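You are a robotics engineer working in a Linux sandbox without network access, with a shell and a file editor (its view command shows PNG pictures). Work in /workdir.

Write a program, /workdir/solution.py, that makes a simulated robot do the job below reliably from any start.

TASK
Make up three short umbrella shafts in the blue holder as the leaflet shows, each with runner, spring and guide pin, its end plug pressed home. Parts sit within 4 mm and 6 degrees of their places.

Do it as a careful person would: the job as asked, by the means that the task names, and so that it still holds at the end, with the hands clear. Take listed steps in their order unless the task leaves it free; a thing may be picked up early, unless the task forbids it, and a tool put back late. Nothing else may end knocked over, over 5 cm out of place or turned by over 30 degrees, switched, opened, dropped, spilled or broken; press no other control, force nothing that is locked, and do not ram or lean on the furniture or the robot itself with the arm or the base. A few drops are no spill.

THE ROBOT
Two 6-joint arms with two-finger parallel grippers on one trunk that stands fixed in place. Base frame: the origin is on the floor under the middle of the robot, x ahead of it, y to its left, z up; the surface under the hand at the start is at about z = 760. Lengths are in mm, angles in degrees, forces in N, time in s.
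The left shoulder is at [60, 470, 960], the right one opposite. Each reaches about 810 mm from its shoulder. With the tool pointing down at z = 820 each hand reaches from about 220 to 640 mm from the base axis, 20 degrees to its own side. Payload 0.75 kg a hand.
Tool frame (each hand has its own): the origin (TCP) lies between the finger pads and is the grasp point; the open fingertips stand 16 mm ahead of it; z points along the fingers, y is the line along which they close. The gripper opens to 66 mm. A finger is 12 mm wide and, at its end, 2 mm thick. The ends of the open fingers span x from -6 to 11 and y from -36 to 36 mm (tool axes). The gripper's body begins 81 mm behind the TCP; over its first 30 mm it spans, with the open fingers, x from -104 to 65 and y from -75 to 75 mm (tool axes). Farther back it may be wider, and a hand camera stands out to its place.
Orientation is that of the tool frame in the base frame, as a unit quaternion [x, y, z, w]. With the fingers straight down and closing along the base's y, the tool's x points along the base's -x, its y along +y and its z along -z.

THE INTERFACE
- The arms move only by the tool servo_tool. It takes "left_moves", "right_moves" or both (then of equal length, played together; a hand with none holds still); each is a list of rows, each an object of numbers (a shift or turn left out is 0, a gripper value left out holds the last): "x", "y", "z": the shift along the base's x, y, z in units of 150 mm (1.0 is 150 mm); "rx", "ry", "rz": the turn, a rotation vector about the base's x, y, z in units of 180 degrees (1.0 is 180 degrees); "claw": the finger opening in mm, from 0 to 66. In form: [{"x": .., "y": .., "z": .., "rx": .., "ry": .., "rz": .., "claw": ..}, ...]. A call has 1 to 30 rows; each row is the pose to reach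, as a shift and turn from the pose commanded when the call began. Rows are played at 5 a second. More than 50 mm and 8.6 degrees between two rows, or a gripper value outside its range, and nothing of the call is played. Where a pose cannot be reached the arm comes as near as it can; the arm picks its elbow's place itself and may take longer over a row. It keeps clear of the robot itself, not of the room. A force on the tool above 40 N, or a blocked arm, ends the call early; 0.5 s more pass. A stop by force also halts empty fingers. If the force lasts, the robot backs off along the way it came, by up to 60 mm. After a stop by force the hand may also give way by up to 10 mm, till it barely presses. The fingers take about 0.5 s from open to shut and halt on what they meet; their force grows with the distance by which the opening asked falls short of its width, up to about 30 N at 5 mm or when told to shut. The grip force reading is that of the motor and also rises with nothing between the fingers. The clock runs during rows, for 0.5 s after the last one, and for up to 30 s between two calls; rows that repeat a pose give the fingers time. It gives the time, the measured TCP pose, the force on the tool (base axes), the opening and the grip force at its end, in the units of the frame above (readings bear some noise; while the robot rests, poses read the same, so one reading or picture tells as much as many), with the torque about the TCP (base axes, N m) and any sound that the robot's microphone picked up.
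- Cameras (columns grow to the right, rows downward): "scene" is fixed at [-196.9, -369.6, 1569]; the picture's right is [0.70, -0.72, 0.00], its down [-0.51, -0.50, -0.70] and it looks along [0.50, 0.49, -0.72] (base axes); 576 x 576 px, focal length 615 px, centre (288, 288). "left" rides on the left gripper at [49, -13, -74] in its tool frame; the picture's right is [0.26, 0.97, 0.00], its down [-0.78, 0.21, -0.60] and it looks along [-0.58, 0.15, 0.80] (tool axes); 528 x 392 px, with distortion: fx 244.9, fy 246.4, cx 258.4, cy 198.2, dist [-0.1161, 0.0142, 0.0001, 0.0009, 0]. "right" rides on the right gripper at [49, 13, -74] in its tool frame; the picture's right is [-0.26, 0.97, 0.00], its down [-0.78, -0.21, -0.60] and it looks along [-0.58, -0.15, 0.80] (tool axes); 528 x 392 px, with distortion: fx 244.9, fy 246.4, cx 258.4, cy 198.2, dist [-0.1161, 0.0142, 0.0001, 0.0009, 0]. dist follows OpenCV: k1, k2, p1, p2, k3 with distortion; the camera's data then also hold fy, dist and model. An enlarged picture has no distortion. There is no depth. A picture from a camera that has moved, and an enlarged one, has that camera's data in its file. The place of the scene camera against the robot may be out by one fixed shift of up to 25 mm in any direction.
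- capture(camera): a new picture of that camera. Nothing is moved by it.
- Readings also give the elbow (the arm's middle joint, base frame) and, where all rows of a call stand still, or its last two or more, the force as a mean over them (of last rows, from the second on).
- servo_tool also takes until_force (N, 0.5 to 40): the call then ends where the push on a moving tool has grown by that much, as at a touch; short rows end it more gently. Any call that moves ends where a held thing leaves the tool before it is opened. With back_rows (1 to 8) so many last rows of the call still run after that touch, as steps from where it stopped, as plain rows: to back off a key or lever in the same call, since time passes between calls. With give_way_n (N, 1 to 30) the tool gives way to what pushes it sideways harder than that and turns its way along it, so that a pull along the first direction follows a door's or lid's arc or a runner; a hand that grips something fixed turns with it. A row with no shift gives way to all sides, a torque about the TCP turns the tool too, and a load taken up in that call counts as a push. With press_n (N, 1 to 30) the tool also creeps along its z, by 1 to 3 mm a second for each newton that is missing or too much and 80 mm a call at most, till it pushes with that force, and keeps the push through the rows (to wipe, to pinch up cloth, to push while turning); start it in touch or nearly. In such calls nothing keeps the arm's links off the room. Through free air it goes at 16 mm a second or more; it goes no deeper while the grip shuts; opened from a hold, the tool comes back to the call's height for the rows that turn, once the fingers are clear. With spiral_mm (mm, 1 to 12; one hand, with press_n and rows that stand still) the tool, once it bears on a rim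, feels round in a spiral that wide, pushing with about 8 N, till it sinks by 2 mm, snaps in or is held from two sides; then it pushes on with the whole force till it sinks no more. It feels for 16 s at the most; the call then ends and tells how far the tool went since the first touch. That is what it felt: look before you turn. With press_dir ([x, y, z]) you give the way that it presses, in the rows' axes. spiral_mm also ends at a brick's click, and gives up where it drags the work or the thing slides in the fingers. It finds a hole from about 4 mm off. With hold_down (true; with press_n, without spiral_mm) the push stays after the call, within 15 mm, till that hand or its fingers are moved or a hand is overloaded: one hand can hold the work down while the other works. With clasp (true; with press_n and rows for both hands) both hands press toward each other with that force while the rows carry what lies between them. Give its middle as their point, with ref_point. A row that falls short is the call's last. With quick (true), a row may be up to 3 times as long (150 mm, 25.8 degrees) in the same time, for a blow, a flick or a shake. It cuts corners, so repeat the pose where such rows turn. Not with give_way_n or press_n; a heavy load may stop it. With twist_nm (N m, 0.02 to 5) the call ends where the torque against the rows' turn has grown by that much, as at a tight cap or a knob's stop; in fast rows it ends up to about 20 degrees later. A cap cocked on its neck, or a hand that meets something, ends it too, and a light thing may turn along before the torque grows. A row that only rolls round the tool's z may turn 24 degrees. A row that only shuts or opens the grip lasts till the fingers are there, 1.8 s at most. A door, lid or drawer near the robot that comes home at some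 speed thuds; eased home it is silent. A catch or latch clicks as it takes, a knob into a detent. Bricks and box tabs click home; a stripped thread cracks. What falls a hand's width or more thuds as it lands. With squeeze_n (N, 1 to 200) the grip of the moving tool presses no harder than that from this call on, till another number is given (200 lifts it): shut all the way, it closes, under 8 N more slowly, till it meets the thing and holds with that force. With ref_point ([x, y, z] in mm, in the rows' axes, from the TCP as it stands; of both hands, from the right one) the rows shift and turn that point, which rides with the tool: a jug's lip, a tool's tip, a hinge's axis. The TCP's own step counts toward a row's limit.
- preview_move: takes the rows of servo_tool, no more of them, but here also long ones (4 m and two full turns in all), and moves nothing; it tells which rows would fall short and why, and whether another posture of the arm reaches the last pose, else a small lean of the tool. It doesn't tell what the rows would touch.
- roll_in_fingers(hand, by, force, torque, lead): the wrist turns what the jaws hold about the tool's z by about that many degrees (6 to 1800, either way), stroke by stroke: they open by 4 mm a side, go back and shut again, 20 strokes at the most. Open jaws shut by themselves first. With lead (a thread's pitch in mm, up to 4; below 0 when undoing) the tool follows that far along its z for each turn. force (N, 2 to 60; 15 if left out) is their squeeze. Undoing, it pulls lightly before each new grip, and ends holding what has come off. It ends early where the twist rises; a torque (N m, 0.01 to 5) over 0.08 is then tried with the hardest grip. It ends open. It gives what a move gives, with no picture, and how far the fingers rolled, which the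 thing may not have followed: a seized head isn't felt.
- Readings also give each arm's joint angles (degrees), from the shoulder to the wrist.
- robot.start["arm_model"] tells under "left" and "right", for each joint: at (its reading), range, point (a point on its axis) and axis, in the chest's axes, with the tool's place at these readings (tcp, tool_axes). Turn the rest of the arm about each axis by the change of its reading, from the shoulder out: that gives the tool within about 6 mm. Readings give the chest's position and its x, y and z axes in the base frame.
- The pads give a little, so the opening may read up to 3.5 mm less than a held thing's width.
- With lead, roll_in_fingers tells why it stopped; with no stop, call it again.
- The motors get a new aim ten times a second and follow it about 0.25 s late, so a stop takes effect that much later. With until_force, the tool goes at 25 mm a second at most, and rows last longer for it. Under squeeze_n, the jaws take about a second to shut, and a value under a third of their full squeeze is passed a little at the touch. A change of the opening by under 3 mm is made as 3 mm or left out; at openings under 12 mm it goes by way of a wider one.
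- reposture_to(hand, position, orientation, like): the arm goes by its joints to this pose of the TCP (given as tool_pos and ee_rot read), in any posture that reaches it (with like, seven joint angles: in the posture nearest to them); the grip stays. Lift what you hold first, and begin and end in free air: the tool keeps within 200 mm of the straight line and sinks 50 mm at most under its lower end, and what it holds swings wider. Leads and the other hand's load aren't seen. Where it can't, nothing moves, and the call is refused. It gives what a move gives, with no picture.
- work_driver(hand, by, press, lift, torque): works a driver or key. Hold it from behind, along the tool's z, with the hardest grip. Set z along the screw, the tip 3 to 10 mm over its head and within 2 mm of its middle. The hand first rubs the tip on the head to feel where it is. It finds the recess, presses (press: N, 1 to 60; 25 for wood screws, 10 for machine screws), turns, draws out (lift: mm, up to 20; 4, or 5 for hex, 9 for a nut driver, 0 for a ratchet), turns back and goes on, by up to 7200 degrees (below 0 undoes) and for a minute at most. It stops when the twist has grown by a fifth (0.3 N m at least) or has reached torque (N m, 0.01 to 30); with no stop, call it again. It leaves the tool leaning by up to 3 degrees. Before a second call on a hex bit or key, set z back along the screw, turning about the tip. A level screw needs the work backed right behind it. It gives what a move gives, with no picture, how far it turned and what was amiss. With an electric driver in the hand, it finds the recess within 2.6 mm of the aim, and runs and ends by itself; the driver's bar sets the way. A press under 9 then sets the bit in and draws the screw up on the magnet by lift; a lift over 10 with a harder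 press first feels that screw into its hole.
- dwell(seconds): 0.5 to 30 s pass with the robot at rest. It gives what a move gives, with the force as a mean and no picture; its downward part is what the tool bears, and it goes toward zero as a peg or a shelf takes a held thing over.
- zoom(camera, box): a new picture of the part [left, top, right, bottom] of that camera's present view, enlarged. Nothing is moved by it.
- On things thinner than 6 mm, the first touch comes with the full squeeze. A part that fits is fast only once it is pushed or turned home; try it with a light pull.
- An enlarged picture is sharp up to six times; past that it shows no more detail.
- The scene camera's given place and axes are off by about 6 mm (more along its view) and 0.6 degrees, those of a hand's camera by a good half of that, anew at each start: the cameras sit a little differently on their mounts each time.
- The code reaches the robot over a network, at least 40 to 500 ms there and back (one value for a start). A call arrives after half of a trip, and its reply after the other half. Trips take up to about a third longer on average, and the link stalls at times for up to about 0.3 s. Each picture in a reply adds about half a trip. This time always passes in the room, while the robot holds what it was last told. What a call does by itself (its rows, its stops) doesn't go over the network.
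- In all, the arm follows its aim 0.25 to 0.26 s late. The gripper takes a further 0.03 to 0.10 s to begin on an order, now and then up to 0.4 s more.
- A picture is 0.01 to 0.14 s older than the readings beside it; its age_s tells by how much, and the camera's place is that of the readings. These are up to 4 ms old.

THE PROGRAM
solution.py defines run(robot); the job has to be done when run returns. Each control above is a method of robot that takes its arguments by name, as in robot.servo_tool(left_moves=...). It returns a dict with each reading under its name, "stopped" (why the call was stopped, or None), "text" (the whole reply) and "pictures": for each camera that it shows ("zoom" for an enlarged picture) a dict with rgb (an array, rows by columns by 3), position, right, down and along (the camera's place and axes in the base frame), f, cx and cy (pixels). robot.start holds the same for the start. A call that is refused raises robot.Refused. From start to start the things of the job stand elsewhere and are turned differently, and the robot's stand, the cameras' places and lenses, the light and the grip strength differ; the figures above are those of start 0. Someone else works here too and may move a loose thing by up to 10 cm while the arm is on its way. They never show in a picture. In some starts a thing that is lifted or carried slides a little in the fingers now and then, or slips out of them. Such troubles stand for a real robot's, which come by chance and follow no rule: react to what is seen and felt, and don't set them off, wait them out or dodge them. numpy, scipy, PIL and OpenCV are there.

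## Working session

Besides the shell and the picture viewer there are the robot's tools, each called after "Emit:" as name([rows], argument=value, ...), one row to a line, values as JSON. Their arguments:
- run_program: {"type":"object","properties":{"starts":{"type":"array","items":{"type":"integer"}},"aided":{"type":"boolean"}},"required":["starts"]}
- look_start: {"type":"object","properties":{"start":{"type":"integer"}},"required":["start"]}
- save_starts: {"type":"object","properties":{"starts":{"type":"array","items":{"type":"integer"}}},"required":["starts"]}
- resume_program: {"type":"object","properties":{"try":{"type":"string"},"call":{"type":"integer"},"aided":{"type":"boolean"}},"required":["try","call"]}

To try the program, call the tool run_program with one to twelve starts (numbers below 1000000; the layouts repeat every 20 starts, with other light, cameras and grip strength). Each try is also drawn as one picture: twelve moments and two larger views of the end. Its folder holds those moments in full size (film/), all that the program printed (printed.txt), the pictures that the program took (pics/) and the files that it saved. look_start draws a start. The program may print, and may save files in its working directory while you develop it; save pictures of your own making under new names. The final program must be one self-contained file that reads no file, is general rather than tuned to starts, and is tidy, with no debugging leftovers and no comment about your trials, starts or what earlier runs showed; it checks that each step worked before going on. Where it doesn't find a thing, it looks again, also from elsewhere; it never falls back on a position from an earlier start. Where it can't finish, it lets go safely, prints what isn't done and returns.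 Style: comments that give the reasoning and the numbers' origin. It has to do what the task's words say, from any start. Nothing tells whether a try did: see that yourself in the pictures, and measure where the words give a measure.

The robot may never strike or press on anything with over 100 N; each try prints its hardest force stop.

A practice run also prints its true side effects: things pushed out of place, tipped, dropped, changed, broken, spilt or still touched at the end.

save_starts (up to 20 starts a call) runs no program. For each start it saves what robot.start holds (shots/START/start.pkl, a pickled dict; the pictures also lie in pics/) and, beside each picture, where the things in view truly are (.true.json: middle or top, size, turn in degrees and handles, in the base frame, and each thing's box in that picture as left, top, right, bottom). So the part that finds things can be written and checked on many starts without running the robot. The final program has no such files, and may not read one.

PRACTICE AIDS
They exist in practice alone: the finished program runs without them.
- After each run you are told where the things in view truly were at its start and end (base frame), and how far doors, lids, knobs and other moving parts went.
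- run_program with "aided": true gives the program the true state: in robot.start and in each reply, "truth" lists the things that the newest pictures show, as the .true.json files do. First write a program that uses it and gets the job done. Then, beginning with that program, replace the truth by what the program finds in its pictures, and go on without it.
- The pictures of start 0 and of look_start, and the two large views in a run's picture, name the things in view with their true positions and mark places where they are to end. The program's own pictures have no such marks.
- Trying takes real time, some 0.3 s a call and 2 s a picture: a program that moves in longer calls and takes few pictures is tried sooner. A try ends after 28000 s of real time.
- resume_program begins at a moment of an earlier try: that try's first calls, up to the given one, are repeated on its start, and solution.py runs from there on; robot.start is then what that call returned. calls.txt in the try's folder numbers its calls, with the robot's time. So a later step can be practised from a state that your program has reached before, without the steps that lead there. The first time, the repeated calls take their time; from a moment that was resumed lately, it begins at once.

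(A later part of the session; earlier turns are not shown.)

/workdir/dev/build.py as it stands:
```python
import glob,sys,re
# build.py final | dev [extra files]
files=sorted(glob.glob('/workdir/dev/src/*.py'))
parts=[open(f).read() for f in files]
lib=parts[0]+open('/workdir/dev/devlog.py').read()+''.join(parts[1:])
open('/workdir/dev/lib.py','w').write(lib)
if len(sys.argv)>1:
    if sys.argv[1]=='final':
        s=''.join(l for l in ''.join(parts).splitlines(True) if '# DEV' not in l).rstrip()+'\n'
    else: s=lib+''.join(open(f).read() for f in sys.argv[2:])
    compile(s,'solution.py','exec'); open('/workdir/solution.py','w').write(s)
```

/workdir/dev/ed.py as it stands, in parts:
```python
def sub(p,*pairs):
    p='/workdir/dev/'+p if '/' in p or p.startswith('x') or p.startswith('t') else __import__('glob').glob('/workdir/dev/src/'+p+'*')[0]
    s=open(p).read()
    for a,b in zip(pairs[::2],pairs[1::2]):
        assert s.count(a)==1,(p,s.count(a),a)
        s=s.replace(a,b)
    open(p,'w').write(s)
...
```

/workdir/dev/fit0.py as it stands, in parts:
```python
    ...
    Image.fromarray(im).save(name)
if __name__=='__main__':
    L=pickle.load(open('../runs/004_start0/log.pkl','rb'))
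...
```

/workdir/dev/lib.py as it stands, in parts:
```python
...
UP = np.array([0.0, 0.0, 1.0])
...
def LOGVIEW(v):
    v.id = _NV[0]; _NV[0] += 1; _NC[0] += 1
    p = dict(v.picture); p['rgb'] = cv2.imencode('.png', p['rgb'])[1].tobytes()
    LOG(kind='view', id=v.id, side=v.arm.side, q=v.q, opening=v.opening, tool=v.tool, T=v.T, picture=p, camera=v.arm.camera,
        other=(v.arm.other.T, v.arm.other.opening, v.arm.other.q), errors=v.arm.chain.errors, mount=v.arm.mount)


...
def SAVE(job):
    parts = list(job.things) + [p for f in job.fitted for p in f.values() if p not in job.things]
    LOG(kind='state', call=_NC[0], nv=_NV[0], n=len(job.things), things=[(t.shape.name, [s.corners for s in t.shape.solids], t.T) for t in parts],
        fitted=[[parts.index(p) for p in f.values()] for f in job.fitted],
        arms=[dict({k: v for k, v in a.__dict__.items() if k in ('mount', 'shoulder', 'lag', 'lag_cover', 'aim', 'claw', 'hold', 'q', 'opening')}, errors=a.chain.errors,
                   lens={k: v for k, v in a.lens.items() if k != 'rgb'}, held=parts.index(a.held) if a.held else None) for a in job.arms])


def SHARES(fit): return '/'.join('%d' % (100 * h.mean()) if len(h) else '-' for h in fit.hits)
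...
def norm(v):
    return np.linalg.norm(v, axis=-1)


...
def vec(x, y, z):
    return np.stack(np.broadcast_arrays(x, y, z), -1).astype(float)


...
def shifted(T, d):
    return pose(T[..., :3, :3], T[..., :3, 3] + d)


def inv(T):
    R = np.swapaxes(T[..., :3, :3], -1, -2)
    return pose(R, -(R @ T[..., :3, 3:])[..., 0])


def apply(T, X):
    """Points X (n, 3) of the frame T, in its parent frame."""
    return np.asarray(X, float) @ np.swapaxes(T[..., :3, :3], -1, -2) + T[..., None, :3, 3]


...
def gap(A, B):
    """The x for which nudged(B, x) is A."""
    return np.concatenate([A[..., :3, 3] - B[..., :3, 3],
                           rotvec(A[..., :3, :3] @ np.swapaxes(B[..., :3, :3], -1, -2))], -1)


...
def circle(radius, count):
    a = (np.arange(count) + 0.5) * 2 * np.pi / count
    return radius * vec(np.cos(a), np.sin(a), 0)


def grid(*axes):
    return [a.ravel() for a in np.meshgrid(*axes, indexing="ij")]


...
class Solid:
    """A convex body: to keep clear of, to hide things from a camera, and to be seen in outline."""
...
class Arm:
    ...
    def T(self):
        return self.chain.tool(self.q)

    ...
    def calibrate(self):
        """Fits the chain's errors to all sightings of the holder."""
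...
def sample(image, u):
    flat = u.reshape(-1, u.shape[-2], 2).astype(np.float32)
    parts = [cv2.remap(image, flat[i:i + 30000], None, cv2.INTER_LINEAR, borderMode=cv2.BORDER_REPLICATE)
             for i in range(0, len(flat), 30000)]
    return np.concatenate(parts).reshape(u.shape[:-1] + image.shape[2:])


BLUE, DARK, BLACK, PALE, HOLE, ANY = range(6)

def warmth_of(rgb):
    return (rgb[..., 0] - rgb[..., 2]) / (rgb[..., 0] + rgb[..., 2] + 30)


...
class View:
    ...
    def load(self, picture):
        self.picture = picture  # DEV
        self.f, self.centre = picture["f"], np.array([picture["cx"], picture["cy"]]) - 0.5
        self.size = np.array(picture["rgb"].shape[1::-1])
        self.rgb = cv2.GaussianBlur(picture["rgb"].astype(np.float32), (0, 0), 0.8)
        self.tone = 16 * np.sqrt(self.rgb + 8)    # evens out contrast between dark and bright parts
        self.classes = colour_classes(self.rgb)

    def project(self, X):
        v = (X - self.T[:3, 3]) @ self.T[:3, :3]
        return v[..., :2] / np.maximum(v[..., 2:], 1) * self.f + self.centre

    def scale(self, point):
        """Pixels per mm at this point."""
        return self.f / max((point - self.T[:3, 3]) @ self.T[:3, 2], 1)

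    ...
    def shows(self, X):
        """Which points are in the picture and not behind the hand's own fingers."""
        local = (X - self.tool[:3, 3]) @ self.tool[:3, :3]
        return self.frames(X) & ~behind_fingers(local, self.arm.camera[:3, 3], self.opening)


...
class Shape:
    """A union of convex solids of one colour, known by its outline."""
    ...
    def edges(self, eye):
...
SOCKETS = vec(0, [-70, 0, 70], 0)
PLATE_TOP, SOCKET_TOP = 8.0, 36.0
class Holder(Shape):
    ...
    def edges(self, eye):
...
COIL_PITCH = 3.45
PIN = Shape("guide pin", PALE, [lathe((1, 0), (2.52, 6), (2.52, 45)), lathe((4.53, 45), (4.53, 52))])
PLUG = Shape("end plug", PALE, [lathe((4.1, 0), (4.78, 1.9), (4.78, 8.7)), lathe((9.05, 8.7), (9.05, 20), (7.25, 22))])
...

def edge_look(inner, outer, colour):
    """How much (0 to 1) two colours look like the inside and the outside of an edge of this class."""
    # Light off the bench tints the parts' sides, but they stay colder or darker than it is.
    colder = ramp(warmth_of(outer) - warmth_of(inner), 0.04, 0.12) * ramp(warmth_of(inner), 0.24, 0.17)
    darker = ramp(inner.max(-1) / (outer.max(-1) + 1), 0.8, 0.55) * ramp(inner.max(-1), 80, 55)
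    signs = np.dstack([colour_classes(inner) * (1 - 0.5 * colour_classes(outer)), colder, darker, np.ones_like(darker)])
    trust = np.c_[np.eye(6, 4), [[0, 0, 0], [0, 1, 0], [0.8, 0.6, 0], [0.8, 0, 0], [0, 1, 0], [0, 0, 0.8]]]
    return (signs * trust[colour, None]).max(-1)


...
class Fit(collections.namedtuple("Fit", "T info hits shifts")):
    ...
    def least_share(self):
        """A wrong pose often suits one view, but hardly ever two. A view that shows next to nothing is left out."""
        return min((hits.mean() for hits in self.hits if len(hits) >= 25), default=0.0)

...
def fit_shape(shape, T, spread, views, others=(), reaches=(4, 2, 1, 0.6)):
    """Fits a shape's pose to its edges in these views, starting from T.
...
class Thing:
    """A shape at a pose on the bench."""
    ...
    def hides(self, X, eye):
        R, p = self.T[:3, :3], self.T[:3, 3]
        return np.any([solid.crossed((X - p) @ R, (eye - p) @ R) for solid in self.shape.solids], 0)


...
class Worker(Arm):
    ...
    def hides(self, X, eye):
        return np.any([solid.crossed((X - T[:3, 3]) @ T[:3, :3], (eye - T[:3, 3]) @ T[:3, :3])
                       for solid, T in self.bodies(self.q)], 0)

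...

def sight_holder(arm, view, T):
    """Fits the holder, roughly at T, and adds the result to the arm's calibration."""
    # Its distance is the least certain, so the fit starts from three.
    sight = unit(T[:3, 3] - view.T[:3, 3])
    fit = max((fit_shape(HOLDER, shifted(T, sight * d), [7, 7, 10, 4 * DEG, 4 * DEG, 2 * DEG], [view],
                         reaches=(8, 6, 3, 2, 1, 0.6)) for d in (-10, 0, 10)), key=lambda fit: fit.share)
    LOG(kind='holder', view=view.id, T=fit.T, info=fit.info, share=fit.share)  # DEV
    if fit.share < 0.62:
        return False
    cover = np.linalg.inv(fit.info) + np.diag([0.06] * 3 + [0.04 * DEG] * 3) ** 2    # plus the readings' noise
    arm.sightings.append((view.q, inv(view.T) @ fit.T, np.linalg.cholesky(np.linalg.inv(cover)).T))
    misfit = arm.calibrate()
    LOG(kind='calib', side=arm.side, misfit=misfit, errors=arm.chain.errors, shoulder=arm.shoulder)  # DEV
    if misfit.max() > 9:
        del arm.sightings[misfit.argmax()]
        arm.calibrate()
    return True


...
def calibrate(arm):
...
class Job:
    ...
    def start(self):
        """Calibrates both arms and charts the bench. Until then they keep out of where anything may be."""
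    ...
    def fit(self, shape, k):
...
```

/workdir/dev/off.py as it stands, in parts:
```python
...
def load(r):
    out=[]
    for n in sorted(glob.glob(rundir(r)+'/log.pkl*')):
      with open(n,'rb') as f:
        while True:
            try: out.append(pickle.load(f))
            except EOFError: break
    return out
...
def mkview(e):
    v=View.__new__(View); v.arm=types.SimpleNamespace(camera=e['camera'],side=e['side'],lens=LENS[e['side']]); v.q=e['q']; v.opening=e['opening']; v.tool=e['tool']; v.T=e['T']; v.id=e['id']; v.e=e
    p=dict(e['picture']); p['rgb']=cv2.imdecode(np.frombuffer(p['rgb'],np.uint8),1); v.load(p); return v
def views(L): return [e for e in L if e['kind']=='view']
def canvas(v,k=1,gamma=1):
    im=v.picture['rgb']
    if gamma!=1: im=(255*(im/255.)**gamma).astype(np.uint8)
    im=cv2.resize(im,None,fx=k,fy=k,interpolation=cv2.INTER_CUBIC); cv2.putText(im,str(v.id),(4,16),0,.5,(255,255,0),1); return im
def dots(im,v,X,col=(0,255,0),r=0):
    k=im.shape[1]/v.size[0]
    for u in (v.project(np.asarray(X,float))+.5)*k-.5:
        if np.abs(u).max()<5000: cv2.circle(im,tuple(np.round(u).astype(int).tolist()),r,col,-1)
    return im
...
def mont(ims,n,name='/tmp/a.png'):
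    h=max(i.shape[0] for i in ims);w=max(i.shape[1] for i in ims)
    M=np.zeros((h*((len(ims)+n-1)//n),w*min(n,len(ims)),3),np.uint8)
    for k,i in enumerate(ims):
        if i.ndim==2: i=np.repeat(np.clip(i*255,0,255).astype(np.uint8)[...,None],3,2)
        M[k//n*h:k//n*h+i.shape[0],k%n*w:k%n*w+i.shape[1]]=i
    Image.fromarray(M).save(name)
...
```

View /tmp/a.png

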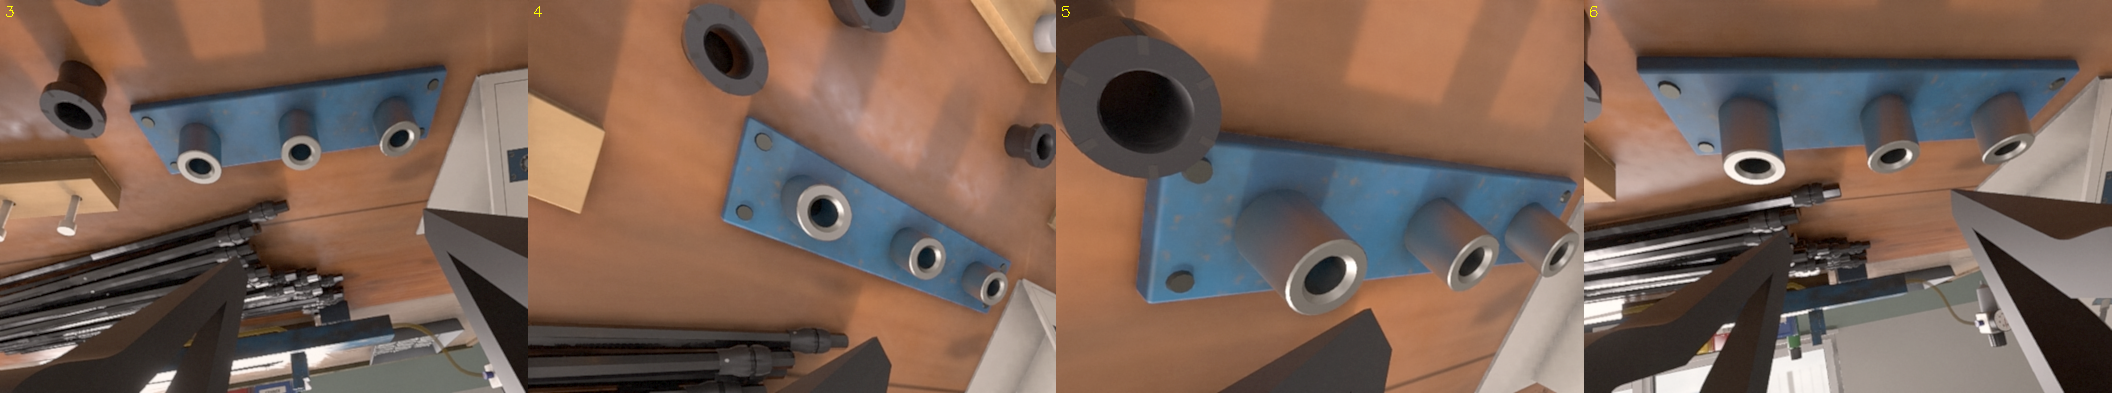

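```bash
cd /workdir/dev; cat > t38.py <<'E'
from off import *
for d in sorted(glob.glob('/workdir/runs/02[78]_*')+glob.glob('/workdir/runs/030_*')):
    r=d.split('/')[-1].replace('start','')
    L=[]
    with open(d+'/log.pkl','rb') as f:
        while True:
            try: e=pickle.load(f)
            except EOFError: break
            L.append(e)
            if e['kind']=='frame': break
    V={e['id']:e for e in views(L)}; s=r+' '
    for side in ('left','right'):
        C=[]
        for e in L:
            if e['kind']=='holder' and e['share']>.62 and V[e['view']]['side']==side:
                v=mkview(V[e['view']]); row=[]
                for X in (np.vstack([circle(11.5,16)+k+SOCKET_TOP*UP for k in SOCKETS]), vec(*grid([-20,20],np.linspace(-85,85,12),[8])), vec(*grid([-45,-35,35],np.linspace(-85,85,12),[0]))):
                    X=apply(e['T'],X); X=X[v.shows(X)]
                    row.append(np.median(sample(v.rgb,v.project(X)),0))
                C.append(row)
        if not C: continue
        C=np.array(C); w=warmth_of(C); m=np.median(C,0)
        s+=' | %s top %s w %.3f±%.3f g %.3f plate %.2f bench %.2f %s'%(side[0],m[0].round(),np.median(w[:,0]),w[:,0].std(),np.median(2*C[:,0,1]/(C[:,0,0]+C[:,0,2])),np.median(w[:,1]),np.median(w[:,2]),m[2].round())
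    print(s,flush=True)
E
python3 t38.py
```

```text
027_60  | l top [96. 90. 89.] w 0.030±0.011 g 0.976 plate -0.26 bench 0.32 [89. 55. 38.] | r top [138. 132. 131.] w 0.039±0.016 g 0.993 plate -0.29 bench 0.32 [124.  80.  56.]
027_61  | l top [189. 186. 188.] w 0.007±0.008 g 1.005 plate -0.28 bench 0.24 [125.  87.  65.] | r top [94. 91. 83.] w 0.044±0.015 g 1.020 plate -0.31 bench 0.31 [122.  80.  56.]
027_62  | l top [116. 108. 102.] w 0.058±0.007 g 1.014 plate -0.28 bench 0.31 [101.  65.  44.] | r top [104.  95.  89.] w 0.072±0.017 g 0.986 plate -0.27 bench 0.32 [103.  65.  44.]
027_63  | l top [153. 156. 156.] w -0.003±0.009 g 1.016 plate -0.31 bench 0.29 [133.  92.  66.] | r top [139. 133. 128.] w 0.056±0.014 g 0.999 plate -0.27 bench 0.36 [139.  88.  58.]
027_66  | l top [125. 119. 116.] w 0.046±0.016 g 1.015 plate -0.28 bench 0.31 [103.  70.  48.] | r top [90. 84. 77.] w 0.066±0.015 g 1.002 plate -0.29 bench 0.32 [105.  67.  45.]
027_67  | l top [125. 118. 110.] w 0.047±0.015 g 1.005 plate -0.27 bench 0.32 [110.  72.  49.] | r top [91. 85. 78.] w 0.072±0.019 g 1.004 plate -0.29 bench 0.33 [94. 62. 42.]
027_70  | l top [135. 129. 125.] w 0.042±0.025 g 0.991 plate -0.27 bench 0.33 [122.  76.  53.] | r top [94. 85. 80.] w 0.073±0.012 g 0.979 plate -0.26 bench 0.35 [115.  69.  44.]
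027_77  | l top [161. 151. 142.] w 0.072±0.016 g 0.991 plate -0.21 bench 0.34 [117.  72.  49.] | r top [127. 115. 106.] w 0.093±0.012 g 1.007 plate -0.25 bench 0.37 [124.  76.  50.]
028_64  | l top [143. 138. 137.] w 0.010±0.014 g 0.983 plate -0.32 bench 0.26 [121.  83.  65.] | r top [100. 103. 103.] w -0.014±0.012 g 1.015 plate -0.36 bench 0.24 [118.  87.  67.]
028_65  | l top [122. 109.  98.] w 0.094±0.013 g 0.997 plate -0.24 bench 0.35 [92. 55. 35.] | r top [113. 115. 113.] w 0.030±0.016 g 1.022 plate -0.29 bench 0.29 [90. 61. 43.]
028_68  | l top [148. 144. 143.] w 0.011±0.007 g 0.987 plate -0.29 bench 0.28 [106.  72.  53.] | r top [119. 113. 113.] w 0.024±0.015 g 0.971 plate -0.31 bench 0.30 [105.  69.  50.]
028_69  | l top [177. 187. 186.] w -0.022±0.016 g 1.028 plate -0.29 bench 0.25 [107.  76.  57.] | r top [145. 144. 136.] w 0.022±0.015 g 1.027 plate -0.30 bench 0.29 [113.  82.  60.]
028_71  | l top [179. 176. 174.] w 0.009±0.016 g 0.996 plate -0.28 bench 0.28 [121.  83.  66.] | r top [109. 103.  96.] w 0.044±0.015 g 0.998 plate -0.29 bench 0.31 [109.  72.  50.]
028_72  | l top [163. 162. 162.] w -0.008±0.014 g 0.994 plate -0.29 bench 0.26 [110.  75.  57.] | r top [126. 120. 116.] w 0.035±0.015 g 0.992 plate -0.28 bench 0.30 [107.  71.  51.]
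028_73  | l top [166. 158. 155.] w 0.049±0.017 g 0.994 plate -0.28 bench 0.32 [125.  82.  60.] | r top [119. 115. 108.] w 0.041±0.013 g 1.013 plate -0.32 bench 0.30 [113.  75.  54.]
028_74 
028_75  | r top [114. 108. 104.] w 0.043±0.009 g 0.999 plate -0.27 bench 0.31 [96. 62. 43.]
028_76  | l top [127. 121. 118.] w 0.038±0.015 g 0.995 plate -0.28 bench 0.30 [111.  72.  51.] | r top [97. 88. 83.] w 0.064±0.020 g 0.991 plate -0.29 bench 0.32 [101.  64.  44.]
028_78  | l top [133. 131. 127.] w 0.038±0.009 g 1.013 plate -0.27 bench 0.32 [105.  68.  47.] | r top [98. 91. 82.] w 0.067±0.015 g 1.010 plate -0.27 bench 0.32 [117.  77.  52.]
028_79  | l top [122. 119. 110.] w 0.047±0.014 g 1.020 plate -0.26 bench 0.31 [95. 64. 43.] | r top [104.  99.  92.] w 0.055±0.016 g 1.010 plate -0.31 bench 0.31 [81. 54. 35.]
030_81  | l top [148. 141. 136.] w 0.046±0.018 g 0.998 plate -0.25 bench 0.31 [115.  79.  54.] | r top [119. 113. 108.] w 0.045±0.011 g 1.007 plate -0.27 bench 0.30 [119.  80.  58.]
030_83  | l top [104. 107. 104.] w 0.004±0.006 g 1.031 plate -0.30 bench 0.27 [87. 63. 45.] | r top [110. 109. 104.] w 0.025±0.018 g 1.014 plate -0.31 bench 0.29 [94. 65. 44.]
030_85  | l top [169. 169. 167.] w 0.004±0.010 g 1.009 plate -0.28 bench 0.29 [94. 65. 48.] | r top [135. 128. 122.] w 0.045±0.023 g 0.995 plate -0.29 bench 0.31 [101.  64.  44.]
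030_89  | l top [123. 121. 116.] w 0.010±0.014 g 1.008 plate -0.29 bench 0.24 [89. 61. 47.] | r top [95. 89. 83.] w 0.043±0.029 g 1.001 plate -0.30 bench 0.29 [88. 59. 41.]
030_90  | l top [142. 141. 143.] w 0.011±0.012 g 0.988 plate -0.26 bench 0.26 [96. 65. 48.] | r top [91. 92. 91.] w 0.015±0.017 g 1.011 plate -0.36 bench 0.27 [88. 61. 45.]
030_91  | l top [198. 185. 179.] w 0.046±0.014 g 0.977 plate -0.22 bench 0.29 [131.  87.  65.] | r top [127. 121. 118.] w 0.036±0.010 g 1.004 plate -0.30 bench 0.33 [105.  71.  49.]
030_92  | l top [160. 156. 151.] w 0.026±0.005 g 1.001 plate -0.26 bench 0.28 [104.  72.  51.] | r top [105. 110. 109.] w -0.017±0.010 g 1.032 plate -0.33 bench 0.25 [95. 70. 49.]
030_94  | l top [134. 128. 121.] w 0.046±0.012 g 1.001 plate -0.24 bench 0.32 [102.  68.  46.] | r top [100.  97.  92.] w 0.036±0.009 g 1.012 plate -0.29 bench 0.31 [105.  69.  47.]
030_95  | l top [163. 157. 141.] w 0.067±0.009 g 1.027 plate -0.25 bench 0.33 [130.  88.  64.] | r top [118. 102.  84.] w 0.144±0.014 g 1.006 plate -0.20 bench 0.37 [133.  83.  54.]
030_96  | l top [131. 127. 123.] w 0.038±0.017 g 1.004 plate -0.25 bench 0.30 [100.  66.  46.] | r top [104.  93.  89.] w 0.081±0.013 g 0.990 plate -0.24 bench 0.33 [102.  60.  41.]
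030_97  | l top [191. 185. 178.] w 0.032±0.011 g 1.006 plate -0.27 bench 0.29 [136.  95.  69.] | r top [151. 140. 131.] w 0.052±0.019 g 0.998 plate -0.30 bench 0.31 [138.  91.  66.]
030_99  | l top [187. 178. 169.] w 0.052±0.008 g 1.002 plate -0.25 bench 0.29 [153. 100.  72.] | r top [155. 148. 137.] w 0.069±0.012 g 1.017 plate -0.27 bench 0.33 [150.  98.  67.]
```

```bash
cd /workdir/dev; cat src/32_shapes.py | sed -n 1,55p; grep -n 'sightings\|self.lens' src/*.py; cat > cache.py <<'E'
# caches the fits of one kind with their views
from off import *
out=[]
for d in sorted(glob.glob('/workdir/runs/02[378]_*')+glob.glob('/workdir/runs/030_*')):
    r=d.split('/')[-1].replace('start',''); L=load(r); V={e['id']:e for e in views(L)}; G={}
    for side in ('left','right'):
        C=[]
        for e in L:
            if e['kind']=='holder' and e['share']>.62 and V[e['view']]['side']==side:
                v=mkview(V[e['view']]); X=apply(e['T'],np.vstack([circle(11.5,16)+k+SOCKET_TOP*UP for k in SOCKETS])); X=X[v.shows(X)]
                c=np.median(sample(v.rgb,v.project(X)),0); C.append(np.log(c/c.mean()))
        if C: G[side]=np.exp(np.mean(C,0))
    F=[e for e in L if e['kind']=='fit' and e['what'] in ('locate','last')]
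    pickle.dump((G,F,{i:V[i] for e in F for i in e['views']}),open(f'/tmp/c_{r}.pkl','wb'))
    print(r,' '.join(e['what'][1]+e['shares'] for e in F if e['name']=='guide pin'),flush=True)
E
python3 cache.py
```

```text
# ------------------------------------------------------------------ shapes
# A shape's edges(eye) gives the edge points that an eye in its frame sees, with
# their tangents, their outward directions and the colour on their inner side.

def ring(centre, radius, colour, spacing=2.0):
    a = np.linspace(0, 2 * np.pi, max(10, int(2 * np.pi * radius / spacing)), endpoint=False)
    out = vec(np.cos(a), np.sin(a), 0)
    return centre + radius * out, np.cross(UP, out), out, np.full(len(a), colour)


def stroke(a, b, outward, colour, spacing=2.0):
    n = max(2, int(norm(b - a) / spacing))
    X = a + (b - a) * (np.arange(n)[:, None] + 0.5) / n
    return X, np.tile(unit(b - a), (n, 1)), np.tile(outward, (n, 1)), np.full(n, colour)


def through_cylinder(X, eye, radius, low, high):
    """Which sight lines from X to the eye cross a cylinder round the z axis."""
    d = eye - X + 1e-9
    a, b = np.sum(d[..., :2] ** 2, -1), np.sum(X[..., :2] * d[..., :2], -1)
    root = np.sqrt(np.maximum(b * b - a * (np.sum(X[..., :2] ** 2, -1) - radius ** 2), 0))
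    z0, z1 = (low - X[..., 2]) / d[..., 2], (high - X[..., 2]) / d[..., 2]
    return (np.maximum(np.maximum((-b - root) / a, np.minimum(z0, z1)), 0)
            < np.minimum(np.minimum((root - b) / a, np.maximum(z0, z1)), 1))


class Shape:
    """A union of convex solids of one colour, known by its outline."""

    def __init__(self, name, colour, solids, spacing=4.0):
        self.name, self.colour, self.solids, self.spacing = name, colour, solids, spacing
        self.skin = np.concatenate([solid.skin(spacing) for solid in solids])
        self.radius, _, self.length = self.skin.max(0)
        self.corners = vec(*grid(*zip(self.skin.min(0), self.skin.max(0))))

    def centred(self, R, middle):
        """The pose with these axes that has the shape's middle at this point."""
        return pose(R, middle - R[..., 2] * self.length / 2)

    def away(self, X):
        return np.min([solid.heights(X).max(-1) for solid in self.solids], 0)

    def edges(self, eye):
        X, tangent, outward = (np.concatenate(a) for a in zip(*(solid.outline(eye, self.spacing / 4)
                                                                for solid in self.solids)))
        # Only where the shape stands against something else is there contrast to rely on.
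        beyond = eye + 3 * (X + 0.6 * outward - eye)
        free = ~np.any([solid.crossed(beyond, eye) for solid in self.solids], 0)
        return X[free], tangent[free], outward[free], np.full(free.sum(), self.colour)


SOCKETS = vec(0, [-70, 0, 70], 0)
PLATE_TOP, SOCKET_TOP = 8.0, 36.0


src/20_arm.py:101:        self.lens = start["pictures"][side]
src/20_arm.py:105:        self.sightings = []
src/20_arm.py:133:        """Fits the chain's errors to all sightings of the holder."""
src/20_arm.py:134:        q, seen, weight = (np.array(a) for a in zip(*self.sightings))
src/40_plan.py:212:        u = lens_pixels(self.lens, apply(inv(T @ self.camera), points))
src/40_plan.py:213:        seen = np.all((u > 12) & (u < np.array(self.lens["rgb"].shape[1::-1]) - 12), -1)
src/45_calib.py:32:    arm.sightings.append((view.q, inv(view.T) @ fit.T, np.linalg.cholesky(np.linalg.inv(cover)).T))
src/45_calib.py:36:        del arm.sightings[misfit.argmax()]
src/45_calib.py:66:        if len(arm.sightings) >= 9:
src/45_calib.py:68:        # Until four sightings are in, the hand may be centimetres off, so it stays high.
src/45_calib.py:69:        sure = len(arm.sightings) >= 4
src/45_calib.py:85:    if len(arm.sightings) < 7:
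src/45_calib.py:86:        raise Trouble(f"the {arm.side} arm's sightings of the holder do not agree")
023_37 
023_45 
023_48 
023_50 
027_60 o86/94 a100 o75/89 a100 o71/96 a76
027_61 o69/89 a100 o66/91 a99 o82/95 a98
027_62 o90/53 a84 o85/95 a93 o87/76 a86
027_63 o86/89 a99 o68/92 a96 o84/94 a98
027_66 o92/85 a93 o94/93 a92 o91/98 a93
027_67 o89/90 a100 o97/90 a100 o79/93 a93
027_70 o93/90 a57 o76/90 a78 o73/80 a86
027_77 o87/83 a98 o94/87 a96 o62/88 a98
028_64 o95/99 a93 o96/94 a92 o80/99 a93
028_65 o94/90 a98 o92/89 a100 o97/99 a90
028_68 o99/96 a100 o93/98 a100 o87/99 a95
028_69 o96/92 a96 o94/88 a88 o95/98 a99
028_71 o87/83 a97 o96/88 a76 o84/92 a91
028_72 o86/91 a100 o99/98 a100 o98/86 a98
028_73 o68/93 a87 o62/89 a51 o62/79 a38
028_74 
028_75 
028_76 o82/89 a100 o95/92 a86 o79/95 a83
028_78 o74/90 a70 o75/87 a63 o84/98 a94
028_79 o83/87 a98 o81/93 a100 o72/87 a80
030_81 o96/88 a98 o89/98 a98 o93/96 a97
030_83 o85/95 a98 o96/92 a100 o93/93 a97
030_85 o72/87 a100 o94/87 a100 o92/87 a84
030_89 o94/69 a98 o89/72 a88 o52/88 a38
030_90 o96/90 a100 o78/91 a92 o86/65 a76
030_91 o84/86 a91 o85/89 a50 o91/81 a65
030_92 o96/92 a100 o66/98 a99 o92/98 a100
030_94 o94/90 a57 o76/85 a69 o68/93 a75
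030_95 o61/70 a79 o72/73 a68 o14/19 o61/76 o82/44 a72
030_96 o41/77 a96 o58/92 a34 o42/90 a34 o26/81 o94/70 o21/78 o94/68 o74/95 a32 o44/89 a30 o46/74 a30 o52/84 a31
030_97 o91/95 a98 o98/90 a98 o80/93 a100
030_99 o74/96 a100 o93/94 a84 o85/96 a93
```

```bash
cd /workdir/dev; cat > t39.py <<'E'
from off import *
def others_of(e): 
    return [Thing(Shape('o',None,[Solid(c)],30),T) for o,s in zip(e['others'],e['sides']) if s is None for c,T in o]
if __name__=='__main__':
  ims=[]
  for r,ks in (('028_73',[5]),('030_89',[5]),('030_96',[3,6]),('030_91',[3]),('030_95',[4])):
    G,F,V=pickle.load(open(f'/tmp/c_{r}.pkl','rb')); F=[e for e in F if e['name']=='guide pin']
    for k in ks:
        e=F[k]; v=mkview(V[e['views'][0]]); v.T=e['cams'][0]
        im=canvas(v); cv2.putText(im,r+' '+e['shares'],(60,16),0,.5,(255,255,0),1)
        X=apply(e['T'],PIN.edges(apply(inv(e['T']),[v.T[:3,3]])[0])[0]); ims.append(dots(im,v,X[::2]))
  mont(ims,3)
E
python3 t39.py
```

```text
(no output)
```

View /tmp/a.png

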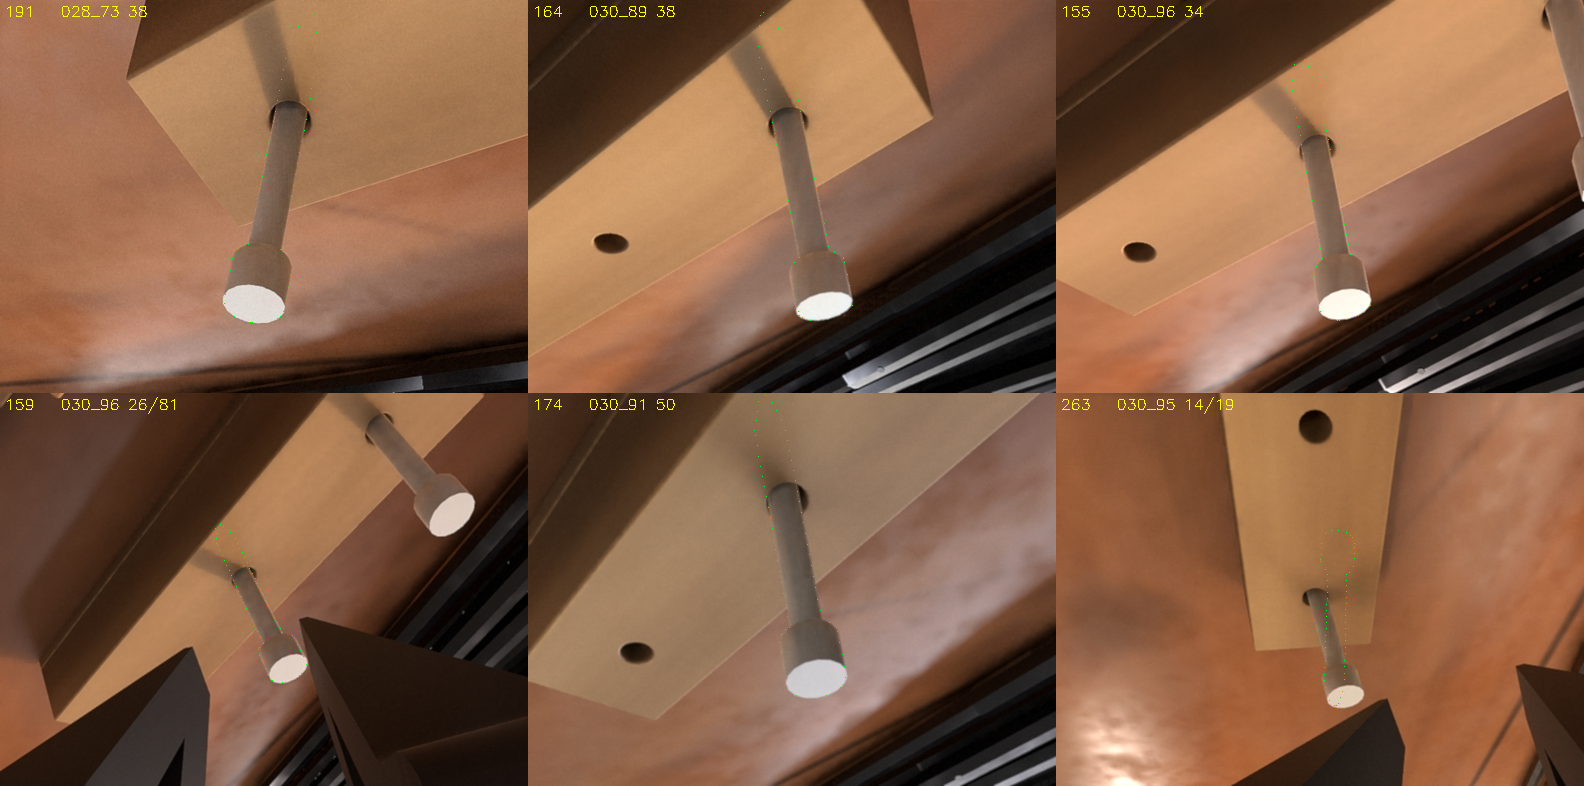

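```bash
cd /workdir/dev; sed -n 92,150p src/20_arm.py; cat ed.py; python3 - <<'E'
import pickle,glob
for n in ('end plug','spring','runner','shaft'):
    a=[]
    for f in sorted(glob.glob('/tmp/c_*.pkl')):
        G,F,V=pickle.load(open(f,'rb'))
        for e in F:
            if e['name']==n:
                s=[int(x) for x in e['shares'].split('/') if x!='-']
                if s and min(s)<(45 if n=='spring' else 58): a.append(f[7:-4]+':'+e['what'][1]+e['shares'])
    print(n,' '.join(a))
E
```

```text
    def __init__(self, robot, side):
        self.robot, self.side, self.other = robot, side, None
        self.sign = 1 if side == "right" else -1    # the left arm's axial joints count the other way
        start = robot.start
        shoulder = np.array([60.0, -470 * self.sign, 960])
        self.nominal = Chain(shoulder)
        self.read(start)
        self.mount = inv(self.nominal.tool(self.q)) @ camera_pose(start["pictures"][side])
        self.lens = start["pictures"][side]
        # Until the holder is seen, the bench frame is put in the middle of both arms' reach.
        self.shoulder = shoulder - [430, 0, 760]
        self.chain = Chain(self.shoulder)
        self.sightings = []
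        self.lag, self.lag_cover = self.LAG.copy(), np.diag(self.LAG_SPREAD ** 2)
        self.lose_command()
        self.claw, self.heard = 66.0, ""
        self.held = self.hold = self.picked = None    # the part in the fingers, its pose in the tool frame, its grasp

    def read(self, reply):
        """Joint angles come rounded to 0.1 degree (1 mm at the hand); the tool's pose refines them."""
        a = np.radians(reply[self.side + "_joint angles"])
        q = np.delete(a, 2) * [self.sign, 1, 1, self.sign, 1, self.sign]
        T = pose(Rotation.from_quat(reply[self.side + "_ee_rot"]).as_matrix(), reply[self.side + "_tool_pos"])
        here = self.nominal.tool(q)
        noise = np.r_[[0.05] * 3, [0.035 * DEG] * 3]
        J = (gap(self.nominal.tool(q + 1e-5 * np.eye(6)), here) / 1e-5 / noise).T
        self.q = q + np.linalg.solve(J.T @ J + np.eye(6) / (0.03 * DEG) ** 2, J.T @ (gap(T, here) / noise))
        self.opening = reply[self.side + "_opening"]
        self.force = np.array(reply[self.side + "_force"])

    @property
    def T(self):
        return self.chain.tool(self.q)

    @property
    def camera(self):
        """The camera's pose in the tool frame."""
        return nudged(self.mount, self.chain.seat)

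    def calibrate(self):
        """Fits the chain's errors to all sightings of the holder."""
        q, seen, weight = (np.array(a) for a in zip(*self.sightings))

        def misfit(x):
            chain = Chain(self.shoulder, x * Chain.SPREAD)
            off = gap(chain.tool(q) @ nudged(self.mount, chain.seat) @ seen, np.eye(4))
            return np.r_[(weight @ off[..., None]).ravel(), x]

        best = least_squares(misfit, self.chain.errors / Chain.SPREAD, loss="soft_l1", f_scale=3)
        self.chain = Chain(self.shoulder, best.x * Chain.SPREAD)
        self.knowledge = best.jac.T @ best.jac
        return norm(best.fun[:6 * len(q)].reshape(-1, 6))

    def lose_command(self):
        """At the start and after a stop, the commanded pose is only known to lie near the read one."""
        self.lag[:6] = self.lag_cover[:6] = self.lag_cover[:, :6] = 0
        self.lag_cover[:6, :6] = np.diag(self.LAG_SPREAD[:6] ** 2)
        self.aim = self.q + self.lag_terms(self.q, np.zeros(6)) @ self.lag
def sub(p,*pairs):
    p='/workdir/dev/'+p if '/' in p or p.startswith('x') or p.startswith('t') else __import__('glob').glob('/workdir/dev/src/'+p+'*')[0]
    s=open(p).read()
    for a,b in zip(pairs[::2],pairs[1::2]):
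        assert s.count(a)==1,(p,s.count(a),a)
        s=s.replace(a,b)
    open(p,'w').write(s)
def cut(p,a,b,new):
    p=__import__('glob').glob('/workdir/dev/src/'+p+'*')[0]; s=open(p).read()
    assert s.count(a)==1,(p,s.count(a),a)
    i=s.index(a); j=s.index(b,i+1) if b else len(s)
    open(p,'w').write(s[:i]+new+s[j:])
end plug 027_61:o95/57 027_63:o0/14 027_67:o54/79 028_79:a0 028_79:o9/0 030_85:o0/22 030_91:a0 030_91:o0/0 030_91:a52 030_95:a54 030_99:o80/0
spring 027_60:a36 027_70:a41 028_79:a44 028_79:a40 030_89:o40/75 030_89:a41
runner 027_70:o85/55 027_70:o11/10 028_69:o0/22 028_72:a55
shaft 023_45:o51/86 023_45:a53 027_67:o82/56 028_64:o87/45
```

```bash
cd /workdir/dev; python3 - <<'E'
from ed import *
sub('20','''        self.lens = start["pictures"][side]
''','''        self.lens, self.balance = start["pictures"][side], np.ones(3)
''')
sub('30','BLUE, DARK, BLACK, PALE, HOLE, ANY = range(6)','BLUE, DARK, BLACK, PALE, STEEL, HOLE, ANY = range(7)',
 '''cv2.GaussianBlur(picture["rgb"].astype(np.float32), (0, 0), 0.8)''','''cv2.GaussianBlur((picture["rgb"] * self.arm.balance).astype(np.float32), (0, 0), 0.8)''')
sub('35','''def edge_look(inner''','''# How far each class's edges may be told by: blue, dark, black or pale inside, colder, darker, or by contrast alone.
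EDGE_SIGNS = np.array([[1, 0, 0, 0, 0, 0, 0], [0, 1, 0, 0, 0, 1, 0], [0, 0, 1, 0, 0.8, 0.6, 0], [0, 0, 0, 1, 0.8, 0, 0],
                       [0, 0, 0, 1, 0.8, 0, 0.35],    # steel mirrors the wood, so it may be just as brown
                       [0, 0, 0, 0, 0, 1, 0], [0, 0, 0, 0, 0, 0, 0.8]])


def edge_look(inner''','''    trust = np.c_[np.eye(6, 4), [[0, 0, 0], [0, 1, 0], [0.8, 0.6, 0], [0.8, 0, 0], [0, 1, 0], [0, 0, 0.8]]]
    return (signs * trust[colour, None]).max(-1)''','''    return (signs * EDGE_SIGNS[colour, None]).max(-1)''',
'''default=0.0)''','''default=self.share)''')
sub('33','PIN = Shape("guide pin", PALE','PIN = Shape("guide pin", STEEL')
sub('45','''def sight_holder(arm, view, T):''','''def balance_colours(arm, view, T):
    """Takes out the camera's colour cast, by a running mean over its views of the sockets' steel tops."""
    tops = apply(T, np.vstack([circle(11.5, 16) + socket + SOCKET_TOP * UP for socket in SOCKETS]))
    grey = np.median(sample(view.rgb, view.project(tops)), 0) + 1
    daylight = np.array([1.03, 1, 0.97])    # the faintly warm light for which the colour classes are laid out
    arm.balance = np.clip(arm.balance * (daylight * grey.mean() / grey) ** (1 / len(arm.sightings)), 0.8, 1.25)


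def sight_holder(arm, view, T):''','''    misfit = arm.calibrate()
''','''    balance_colours(arm, view, fit.T)
    misfit = arm.calibrate()
''')
sub('./devlog.py','camera=v.arm.camera,','camera=v.arm.camera, balance=v.arm.balance,',"('mount', 'shoulder'","('balance', 'mount', 'shoulder'")
sub('./off.py',"side=e['side'],lens","balance=e.get('balance',np.ones(3)),side=e['side'],lens")
E
grep -n 'PALE\|HOLE\b' src/*.py | grep -v '^src/30'
cat > t40.py <<'E'
from t39 import *
import lib
def thing_others(e):
    return [Thing(Shape('o',None,[Solid(c)],60),T) for o,s in zip(e['others'],e['sides']) if s is None for c,T in o]
for f in sorted(glob.glob('/tmp/c_*.pkl'))[int(sys.argv[1])::2]:
    G,F,V=pickle.load(open(f,'rb')); s=f[7:-4]
    for e in F:
        if e['name']!='guide pin' or e['what']!='last': continue
        ve=V[e['views'][0]]; ve['balance']=np.array([1.03,1,.97])/G[ve['side']]; v=mkview(ve); v.T=e['cams'][0]; O=thing_others(e)
        def go(T): return fit_shape(PIN,T,[1,1,.5]+[.5/52]*3,[v],O,(3,1.5,.8))
        s+='  | '+e['shares']
        for a in (0,.35):
            lib.EDGE_SIGNS[STEEL,6]=a; fit=go(e['before'])
            wrong=[go(shifted(e['before'],np.array(d))).least_share for d in ([12,0,0],[-12,0,0],[0,12,0],[0,-12,0],[9,9,0],[-9,9,0])]
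            s+=' -> %d (%.1f; wrong %d)'%(100*fit.least_share,norm(gap(fit.T,e['T'])[:3]),100*max(wrong))
    print(s,flush=True)
E
python3 t40.py 0 > /tmp/o0 & sleep 3; python3 t40.py 1 >/tmp/o1; wait; cat /tmp/o0 /tmp/o1 | sort
```

```text
src/32_shapes.py:69:        rims = [ring(s + 35.62 * UP, 13.91, PALE) for s in SOCKETS]
src/33_parts.py:9:                        for r, colour, spacing in ((5.41, HOLE, 0.35), (7.0, ANY, 0.7))]
src/33_parts.py:24:PLUG = Shape("end plug", PALE, [lathe((4.1, 0), (4.78, 1.9), (4.78, 8.7)), lathe((9.05, 8.7), (9.05, 20), (7.25, 22))])
src/33_parts.py:27:LEAFLET = Shape("leaflet", PALE, [prism([0, 0, 155, 175], [0, 440], [0, 4, 272, 0])], 14)
023_37
023_45
023_48
023_50
027_60  | 100 -> 100 (0.0; wrong 24) -> 100 (0.0; wrong 24)  | 100 -> 100 (0.0; wrong 13) -> 100 (0.0; wrong 13)  | 76 -> 79 (0.0; wrong 6) -> 77 (0.0; wrong 10)
027_61  | 100 -> 100 (0.0; wrong 11) -> 100 (0.0; wrong 19)  | 99 -> 99 (0.0; wrong 9) -> 99 (0.0; wrong 9)  | 98 -> 98 (0.1; wrong 24) -> 98 (0.1; wrong 24)
027_62  | 84 -> 93 (0.0; wrong 24) -> 94 (0.1; wrong 25)  | 93 -> 91 (0.1; wrong 11) -> 91 (0.1; wrong 11)  | 86 -> 94 (0.1; wrong 23) -> 96 (0.1; wrong 27)
027_63  | 99 -> 99 (0.1; wrong 27) -> 99 (0.1; wrong 28)  | 96 -> 99 (0.0; wrong 11) -> 99 (0.0; wrong 12)  | 98 -> 98 (0.1; wrong 26) -> 98 (0.1; wrong 26)
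027_66  | 93 -> 94 (0.1; wrong 12) -> 94 (0.1; wrong 15)  | 92 -> 96 (0.0; wrong 27) -> 96 (0.0; wrong 27)  | 93 -> 95 (0.1; wrong 23) -> 95 (0.1; wrong 24)
027_67  | 100 -> 100 (0.1; wrong 20) -> 100 (0.1; wrong 23)  | 100 -> 100 (0.0; wrong 12) -> 100 (0.0; wrong 13)  | 93 -> 96 (0.2; wrong 24) -> 96 (0.2; wrong 25)
027_70  | 57 -> 66 (0.2; wrong 6) -> 66 (0.2; wrong 6)  | 78 -> 85 (0.3; wrong 20) -> 85 (0.3; wrong 14)  | 86 -> 87 (0.1; wrong 25) -> 85 (0.1; wrong 25)
027_77  | 98 -> 98 (0.0; wrong 24) -> 98 (0.0; wrong 24)  | 96 -> 96 (0.0; wrong 17) -> 96 (0.0; wrong 20)  | 98 -> 100 (0.2; wrong 22) -> 100 (0.2; wrong 22)
028_64  | 93 -> 91 (0.0; wrong 8) -> 91 (0.0; wrong 8)  | 92 -> 91 (0.1; wrong 11) -> 91 (0.1; wrong 12)  | 93 -> 90 (0.0; wrong 21) -> 90 (0.0; wrong 29)
028_65  | 98 -> 98 (0.0; wrong 23) -> 98 (0.0; wrong 22)  | 100 -> 100 (0.0; wrong 15) -> 100 (0.0; wrong 20)  | 90 -> 90 (0.0; wrong 30) -> 90 (0.0; wrong 31)
028_68  | 100 -> 100 (0.0; wrong 13) -> 100 (0.0; wrong 15)  | 100 -> 100 (0.0; wrong 19) -> 100 (0.0; wrong 19)  | 95 -> 94 (0.0; wrong 25) -> 94 (0.0; wrong 25)
028_69  | 96 -> 98 (0.0; wrong 15) -> 98 (0.0; wrong 19)  | 88 -> 85 (0.0; wrong 19) -> 86 (0.0; wrong 21)  | 99 -> 99 (0.0; wrong 26) -> 99 (0.0; wrong 26)
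028_71  | 97 -> 96 (0.0; wrong 18) -> 96 (0.0; wrong 18)  | 76 -> 76 (0.0; wrong 6) -> 77 (0.0; wrong 10)  | 91 -> 90 (0.0; wrong 21) -> 91 (0.1; wrong 22)
028_72  | 100 -> 100 (0.0; wrong 19) -> 100 (0.0; wrong 19)  | 100 -> 100 (0.0; wrong 19) -> 100 (0.0; wrong 19)  | 98 -> 98 (0.0; wrong 37) -> 98 (0.0; wrong 37)
028_73  | 87 -> 92 (0.1; wrong 38) -> 92 (0.1; wrong 39)  | 51 -> 56 (0.1; wrong 27) -> 60 (0.3; wrong 29)  | 38 -> 41 (0.0; wrong 8) -> 62 (0.2; wrong 16)
028_74
028_75
028_76  | 100 -> 100 (0.0; wrong 13) -> 100 (0.0; wrong 15)  | 86 -> 91 (0.0; wrong 10) -> 91 (0.0; wrong 13)  | 83 -> 84 (0.0; wrong 41) -> 84 (0.0; wrong 41)
028_78  | 70 -> 82 (0.1; wrong 17) -> 82 (0.1; wrong 18)  | 63 -> 72 (0.0; wrong 7) -> 71 (0.0; wrong 7)  | 94 -> 94 (0.1; wrong 23) -> 94 (0.1; wrong 28)
028_79  | 98 -> 97 (0.0; wrong 16) -> 97 (0.0; wrong 17)  | 100 -> 100 (0.0; wrong 21) -> 100 (0.0; wrong 21)  | 80 -> 78 (0.1; wrong 35) -> 78 (0.1; wrong 35)
030_81  | 98 -> 98 (0.0; wrong 23) -> 98 (0.0; wrong 28)  | 98 -> 98 (0.0; wrong 11) -> 98 (0.0; wrong 10)  | 97 -> 97 (0.0; wrong 25) -> 97 (0.0; wrong 25)
030_83  | 98 -> 98 (0.0; wrong 13) -> 98 (0.0; wrong 13)  | 100 -> 100 (0.0; wrong 24) -> 100 (0.0; wrong 24)  | 97 -> 97 (0.0; wrong 10) -> 97 (0.0; wrong 12)
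030_85  | 100 -> 100 (0.0; wrong 12) -> 98 (0.0; wrong 14)  | 100 -> 100 (0.0; wrong 14) -> 100 (0.0; wrong 18)  | 84 -> 83 (0.0; wrong 17) -> 83 (0.0; wrong 17)
030_89  | 98 -> 98 (0.0; wrong 19) -> 98 (0.0; wrong 19)  | 88 -> 88 (0.0; wrong 15) -> 88 (0.0; wrong 18)  | 38 -> 42 (0.0; wrong 13) -> 46 (0.2; wrong 18)
030_90  | 100 -> 98 (0.0; wrong 12) -> 98 (0.0; wrong 14)  | 92 -> 92 (0.1; wrong 16) -> 92 (0.1; wrong 18)  | 76 -> 74 (0.0; wrong 24) -> 61 (0.5; wrong 15)
030_91  | 91 -> 91 (0.0; wrong 16) -> 91 (0.0; wrong 17)  | 50 -> 51 (0.1; wrong 17) -> 51 (0.1; wrong 18)  | 65 -> 70 (0.2; wrong 8) -> 71 (0.1; wrong 14)
030_92  | 100 -> 100 (0.0; wrong 24) -> 100 (0.0; wrong 24)  | 99 -> 99 (0.1; wrong 27) -> 99 (0.1; wrong 27)  | 100 -> 100 (0.1; wrong 12) -> 100 (0.1; wrong 13)
030_94  | 57 -> 57 (0.0; wrong 7) -> 57 (0.0; wrong 10)  | 69 -> 70 (0.0; wrong 13) -> 70 (0.0; wrong 12)  | 75 -> 77 (0.1; wrong 30) -> 77 (0.1; wrong 31)
030_95  | 79 -> 96 (0.3; wrong 14) -> 96 (0.3; wrong 15)  | 68 -> 93 (0.1; wrong 12) -> 93 (0.1; wrong 12)  | 72 -> 93 (0.2; wrong 10) -> 93 (0.2; wrong 12)
030_96  | 96 -> 98 (0.2; wrong 25) -> 98 (0.2; wrong 26)  | 34 -> 55 (0.1; wrong 16) -> 56 (0.2; wrong 19)  | 34 -> 50 (0.1; wrong 10) -> 52 (0.3; wrong 21)  | 32 -> 50 (0.1; wrong 11) -> 52 (0.4; wrong 17)  | 30 -> 48 (0.2; wrong 11) -> 49 (0.3; wrong 18)  | 30 -> 48 (0.2; wrong 15) -> 52 (0.3; wrong 17)  | 31 -> 52 (0.1; wrong 12) -> 54 (0.2; wrong 18)
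030_97  | 98 -> 98 (0.0; wrong 20) -> 98 (0.0; wrong 19)  | 98 -> 98 (0.0; wrong 19) -> 98 (0.0; wrong 19)  | 100 -> 100 (0.0; wrong 13) -> 100 (0.0; wrong 13)
030_99  | 100 -> 100 (0.1; wrong 19) -> 100 (0.1; wrong 20)  | 84 -> 90 (0.1; wrong 12) -> 90 (0.1; wrong 10)  | 93 -> 95 (0.1; wrong 26) -> 95 (0.1; wrong 29)
```

```bash
cd /workdir/dev; cat > t41.py <<'E'
from t39 import *
ims=[]
for r,ks in (('028_73',[5]),('030_89',[5]),('030_96',[3]),('030_91',[3]),('030_94',[1]),('030_90',[5])):
    G,F,V=pickle.load(open(f'/tmp/c_{r}.pkl','rb')); F=[e for e in F if e['name']=='guide pin']
    for k in ks:
        e=F[k]; ve=V[e['views'][0]]; ve['balance']=np.array([1.03,1,.97])/G[ve['side']]; v=mkview(ve); v.T=e['cams'][0]; O=others_of(e)
        fit=fit_shape(PIN,e['before'],[1,1,.5]+[.5/52]*3,[v],O,(3,1.5,.8))
        fit2=fit_shape(PIN,e['before'],[1,1,1]+[2/52]*3,[v],O,(3,1.5,.8,.6))
        print(r,SHARES(fit),SHARES(fit2),gap(fit.T,e['before']),gap(fit2.T,e['before']),v.scale(fit.T[:3,3]),len(fit.hits[0]))
        im=canvas(v,1.3); cv2.putText(im,r+' '+SHARES(fit),(60,16),0,.5,(255,255,0),1)
        X=apply(fit.T,PIN.edges(apply(inv(fit.T),[v.T[:3,3]])[0])[0]); keep=v.shows(X)
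        for o in O: keep&=~o.hides(X,v.T[:3,3])
        X=X[keep]; h=fit.hits[0]; n=min(len(h),len(X))
        dots(im,v,X[:n][h[:n]>.5],(0,255,0),1); dots(im,v,X[:n][h[:n]<=.5],(255,0,0),1); ims.append(im)
mont(ims,3)
E
python3 t41.py
```

```text
028_73 62 61 [1.04 0.03 0.13 0.   0.   0.  ] [0.59 0.32 0.04 0.01 0.01 0.  ] 6.1164803875408245 85
030_89 49 50 [ 0.33  0.66 -0.19 -0.    0.   -0.  ] [ 0.51  0.45 -0.42 -0.    0.01 -0.  ] 5.8694579063438805 86
030_96 56 57 [-0.03 -0.19 -0.09  0.   -0.    0.  ] [ 0.02 -0.19 -0.18  0.    0.    0.  ] 5.2173684316978965 84
030_91 51 55 [ 0.05 -0.01 -0.28  0.    0.    0.  ] [ 0.15 -0.06 -0.72  0.01  0.01  0.  ] 6.017706653213215 83
030_94 60 71 [-1.02  0.15 -0.98 -0.   -0.01 -0.  ] [-0.22 -0.45 -1.84 -0.   -0.   -0.  ] 5.603408079767329 84
030_90 75 75 [ 0.5  -0.22  0.16 -0.    0.   -0.  ] [ 0.28  0.    0.16  0.    0.01 -0.  ] 5.574381031945343 85
```

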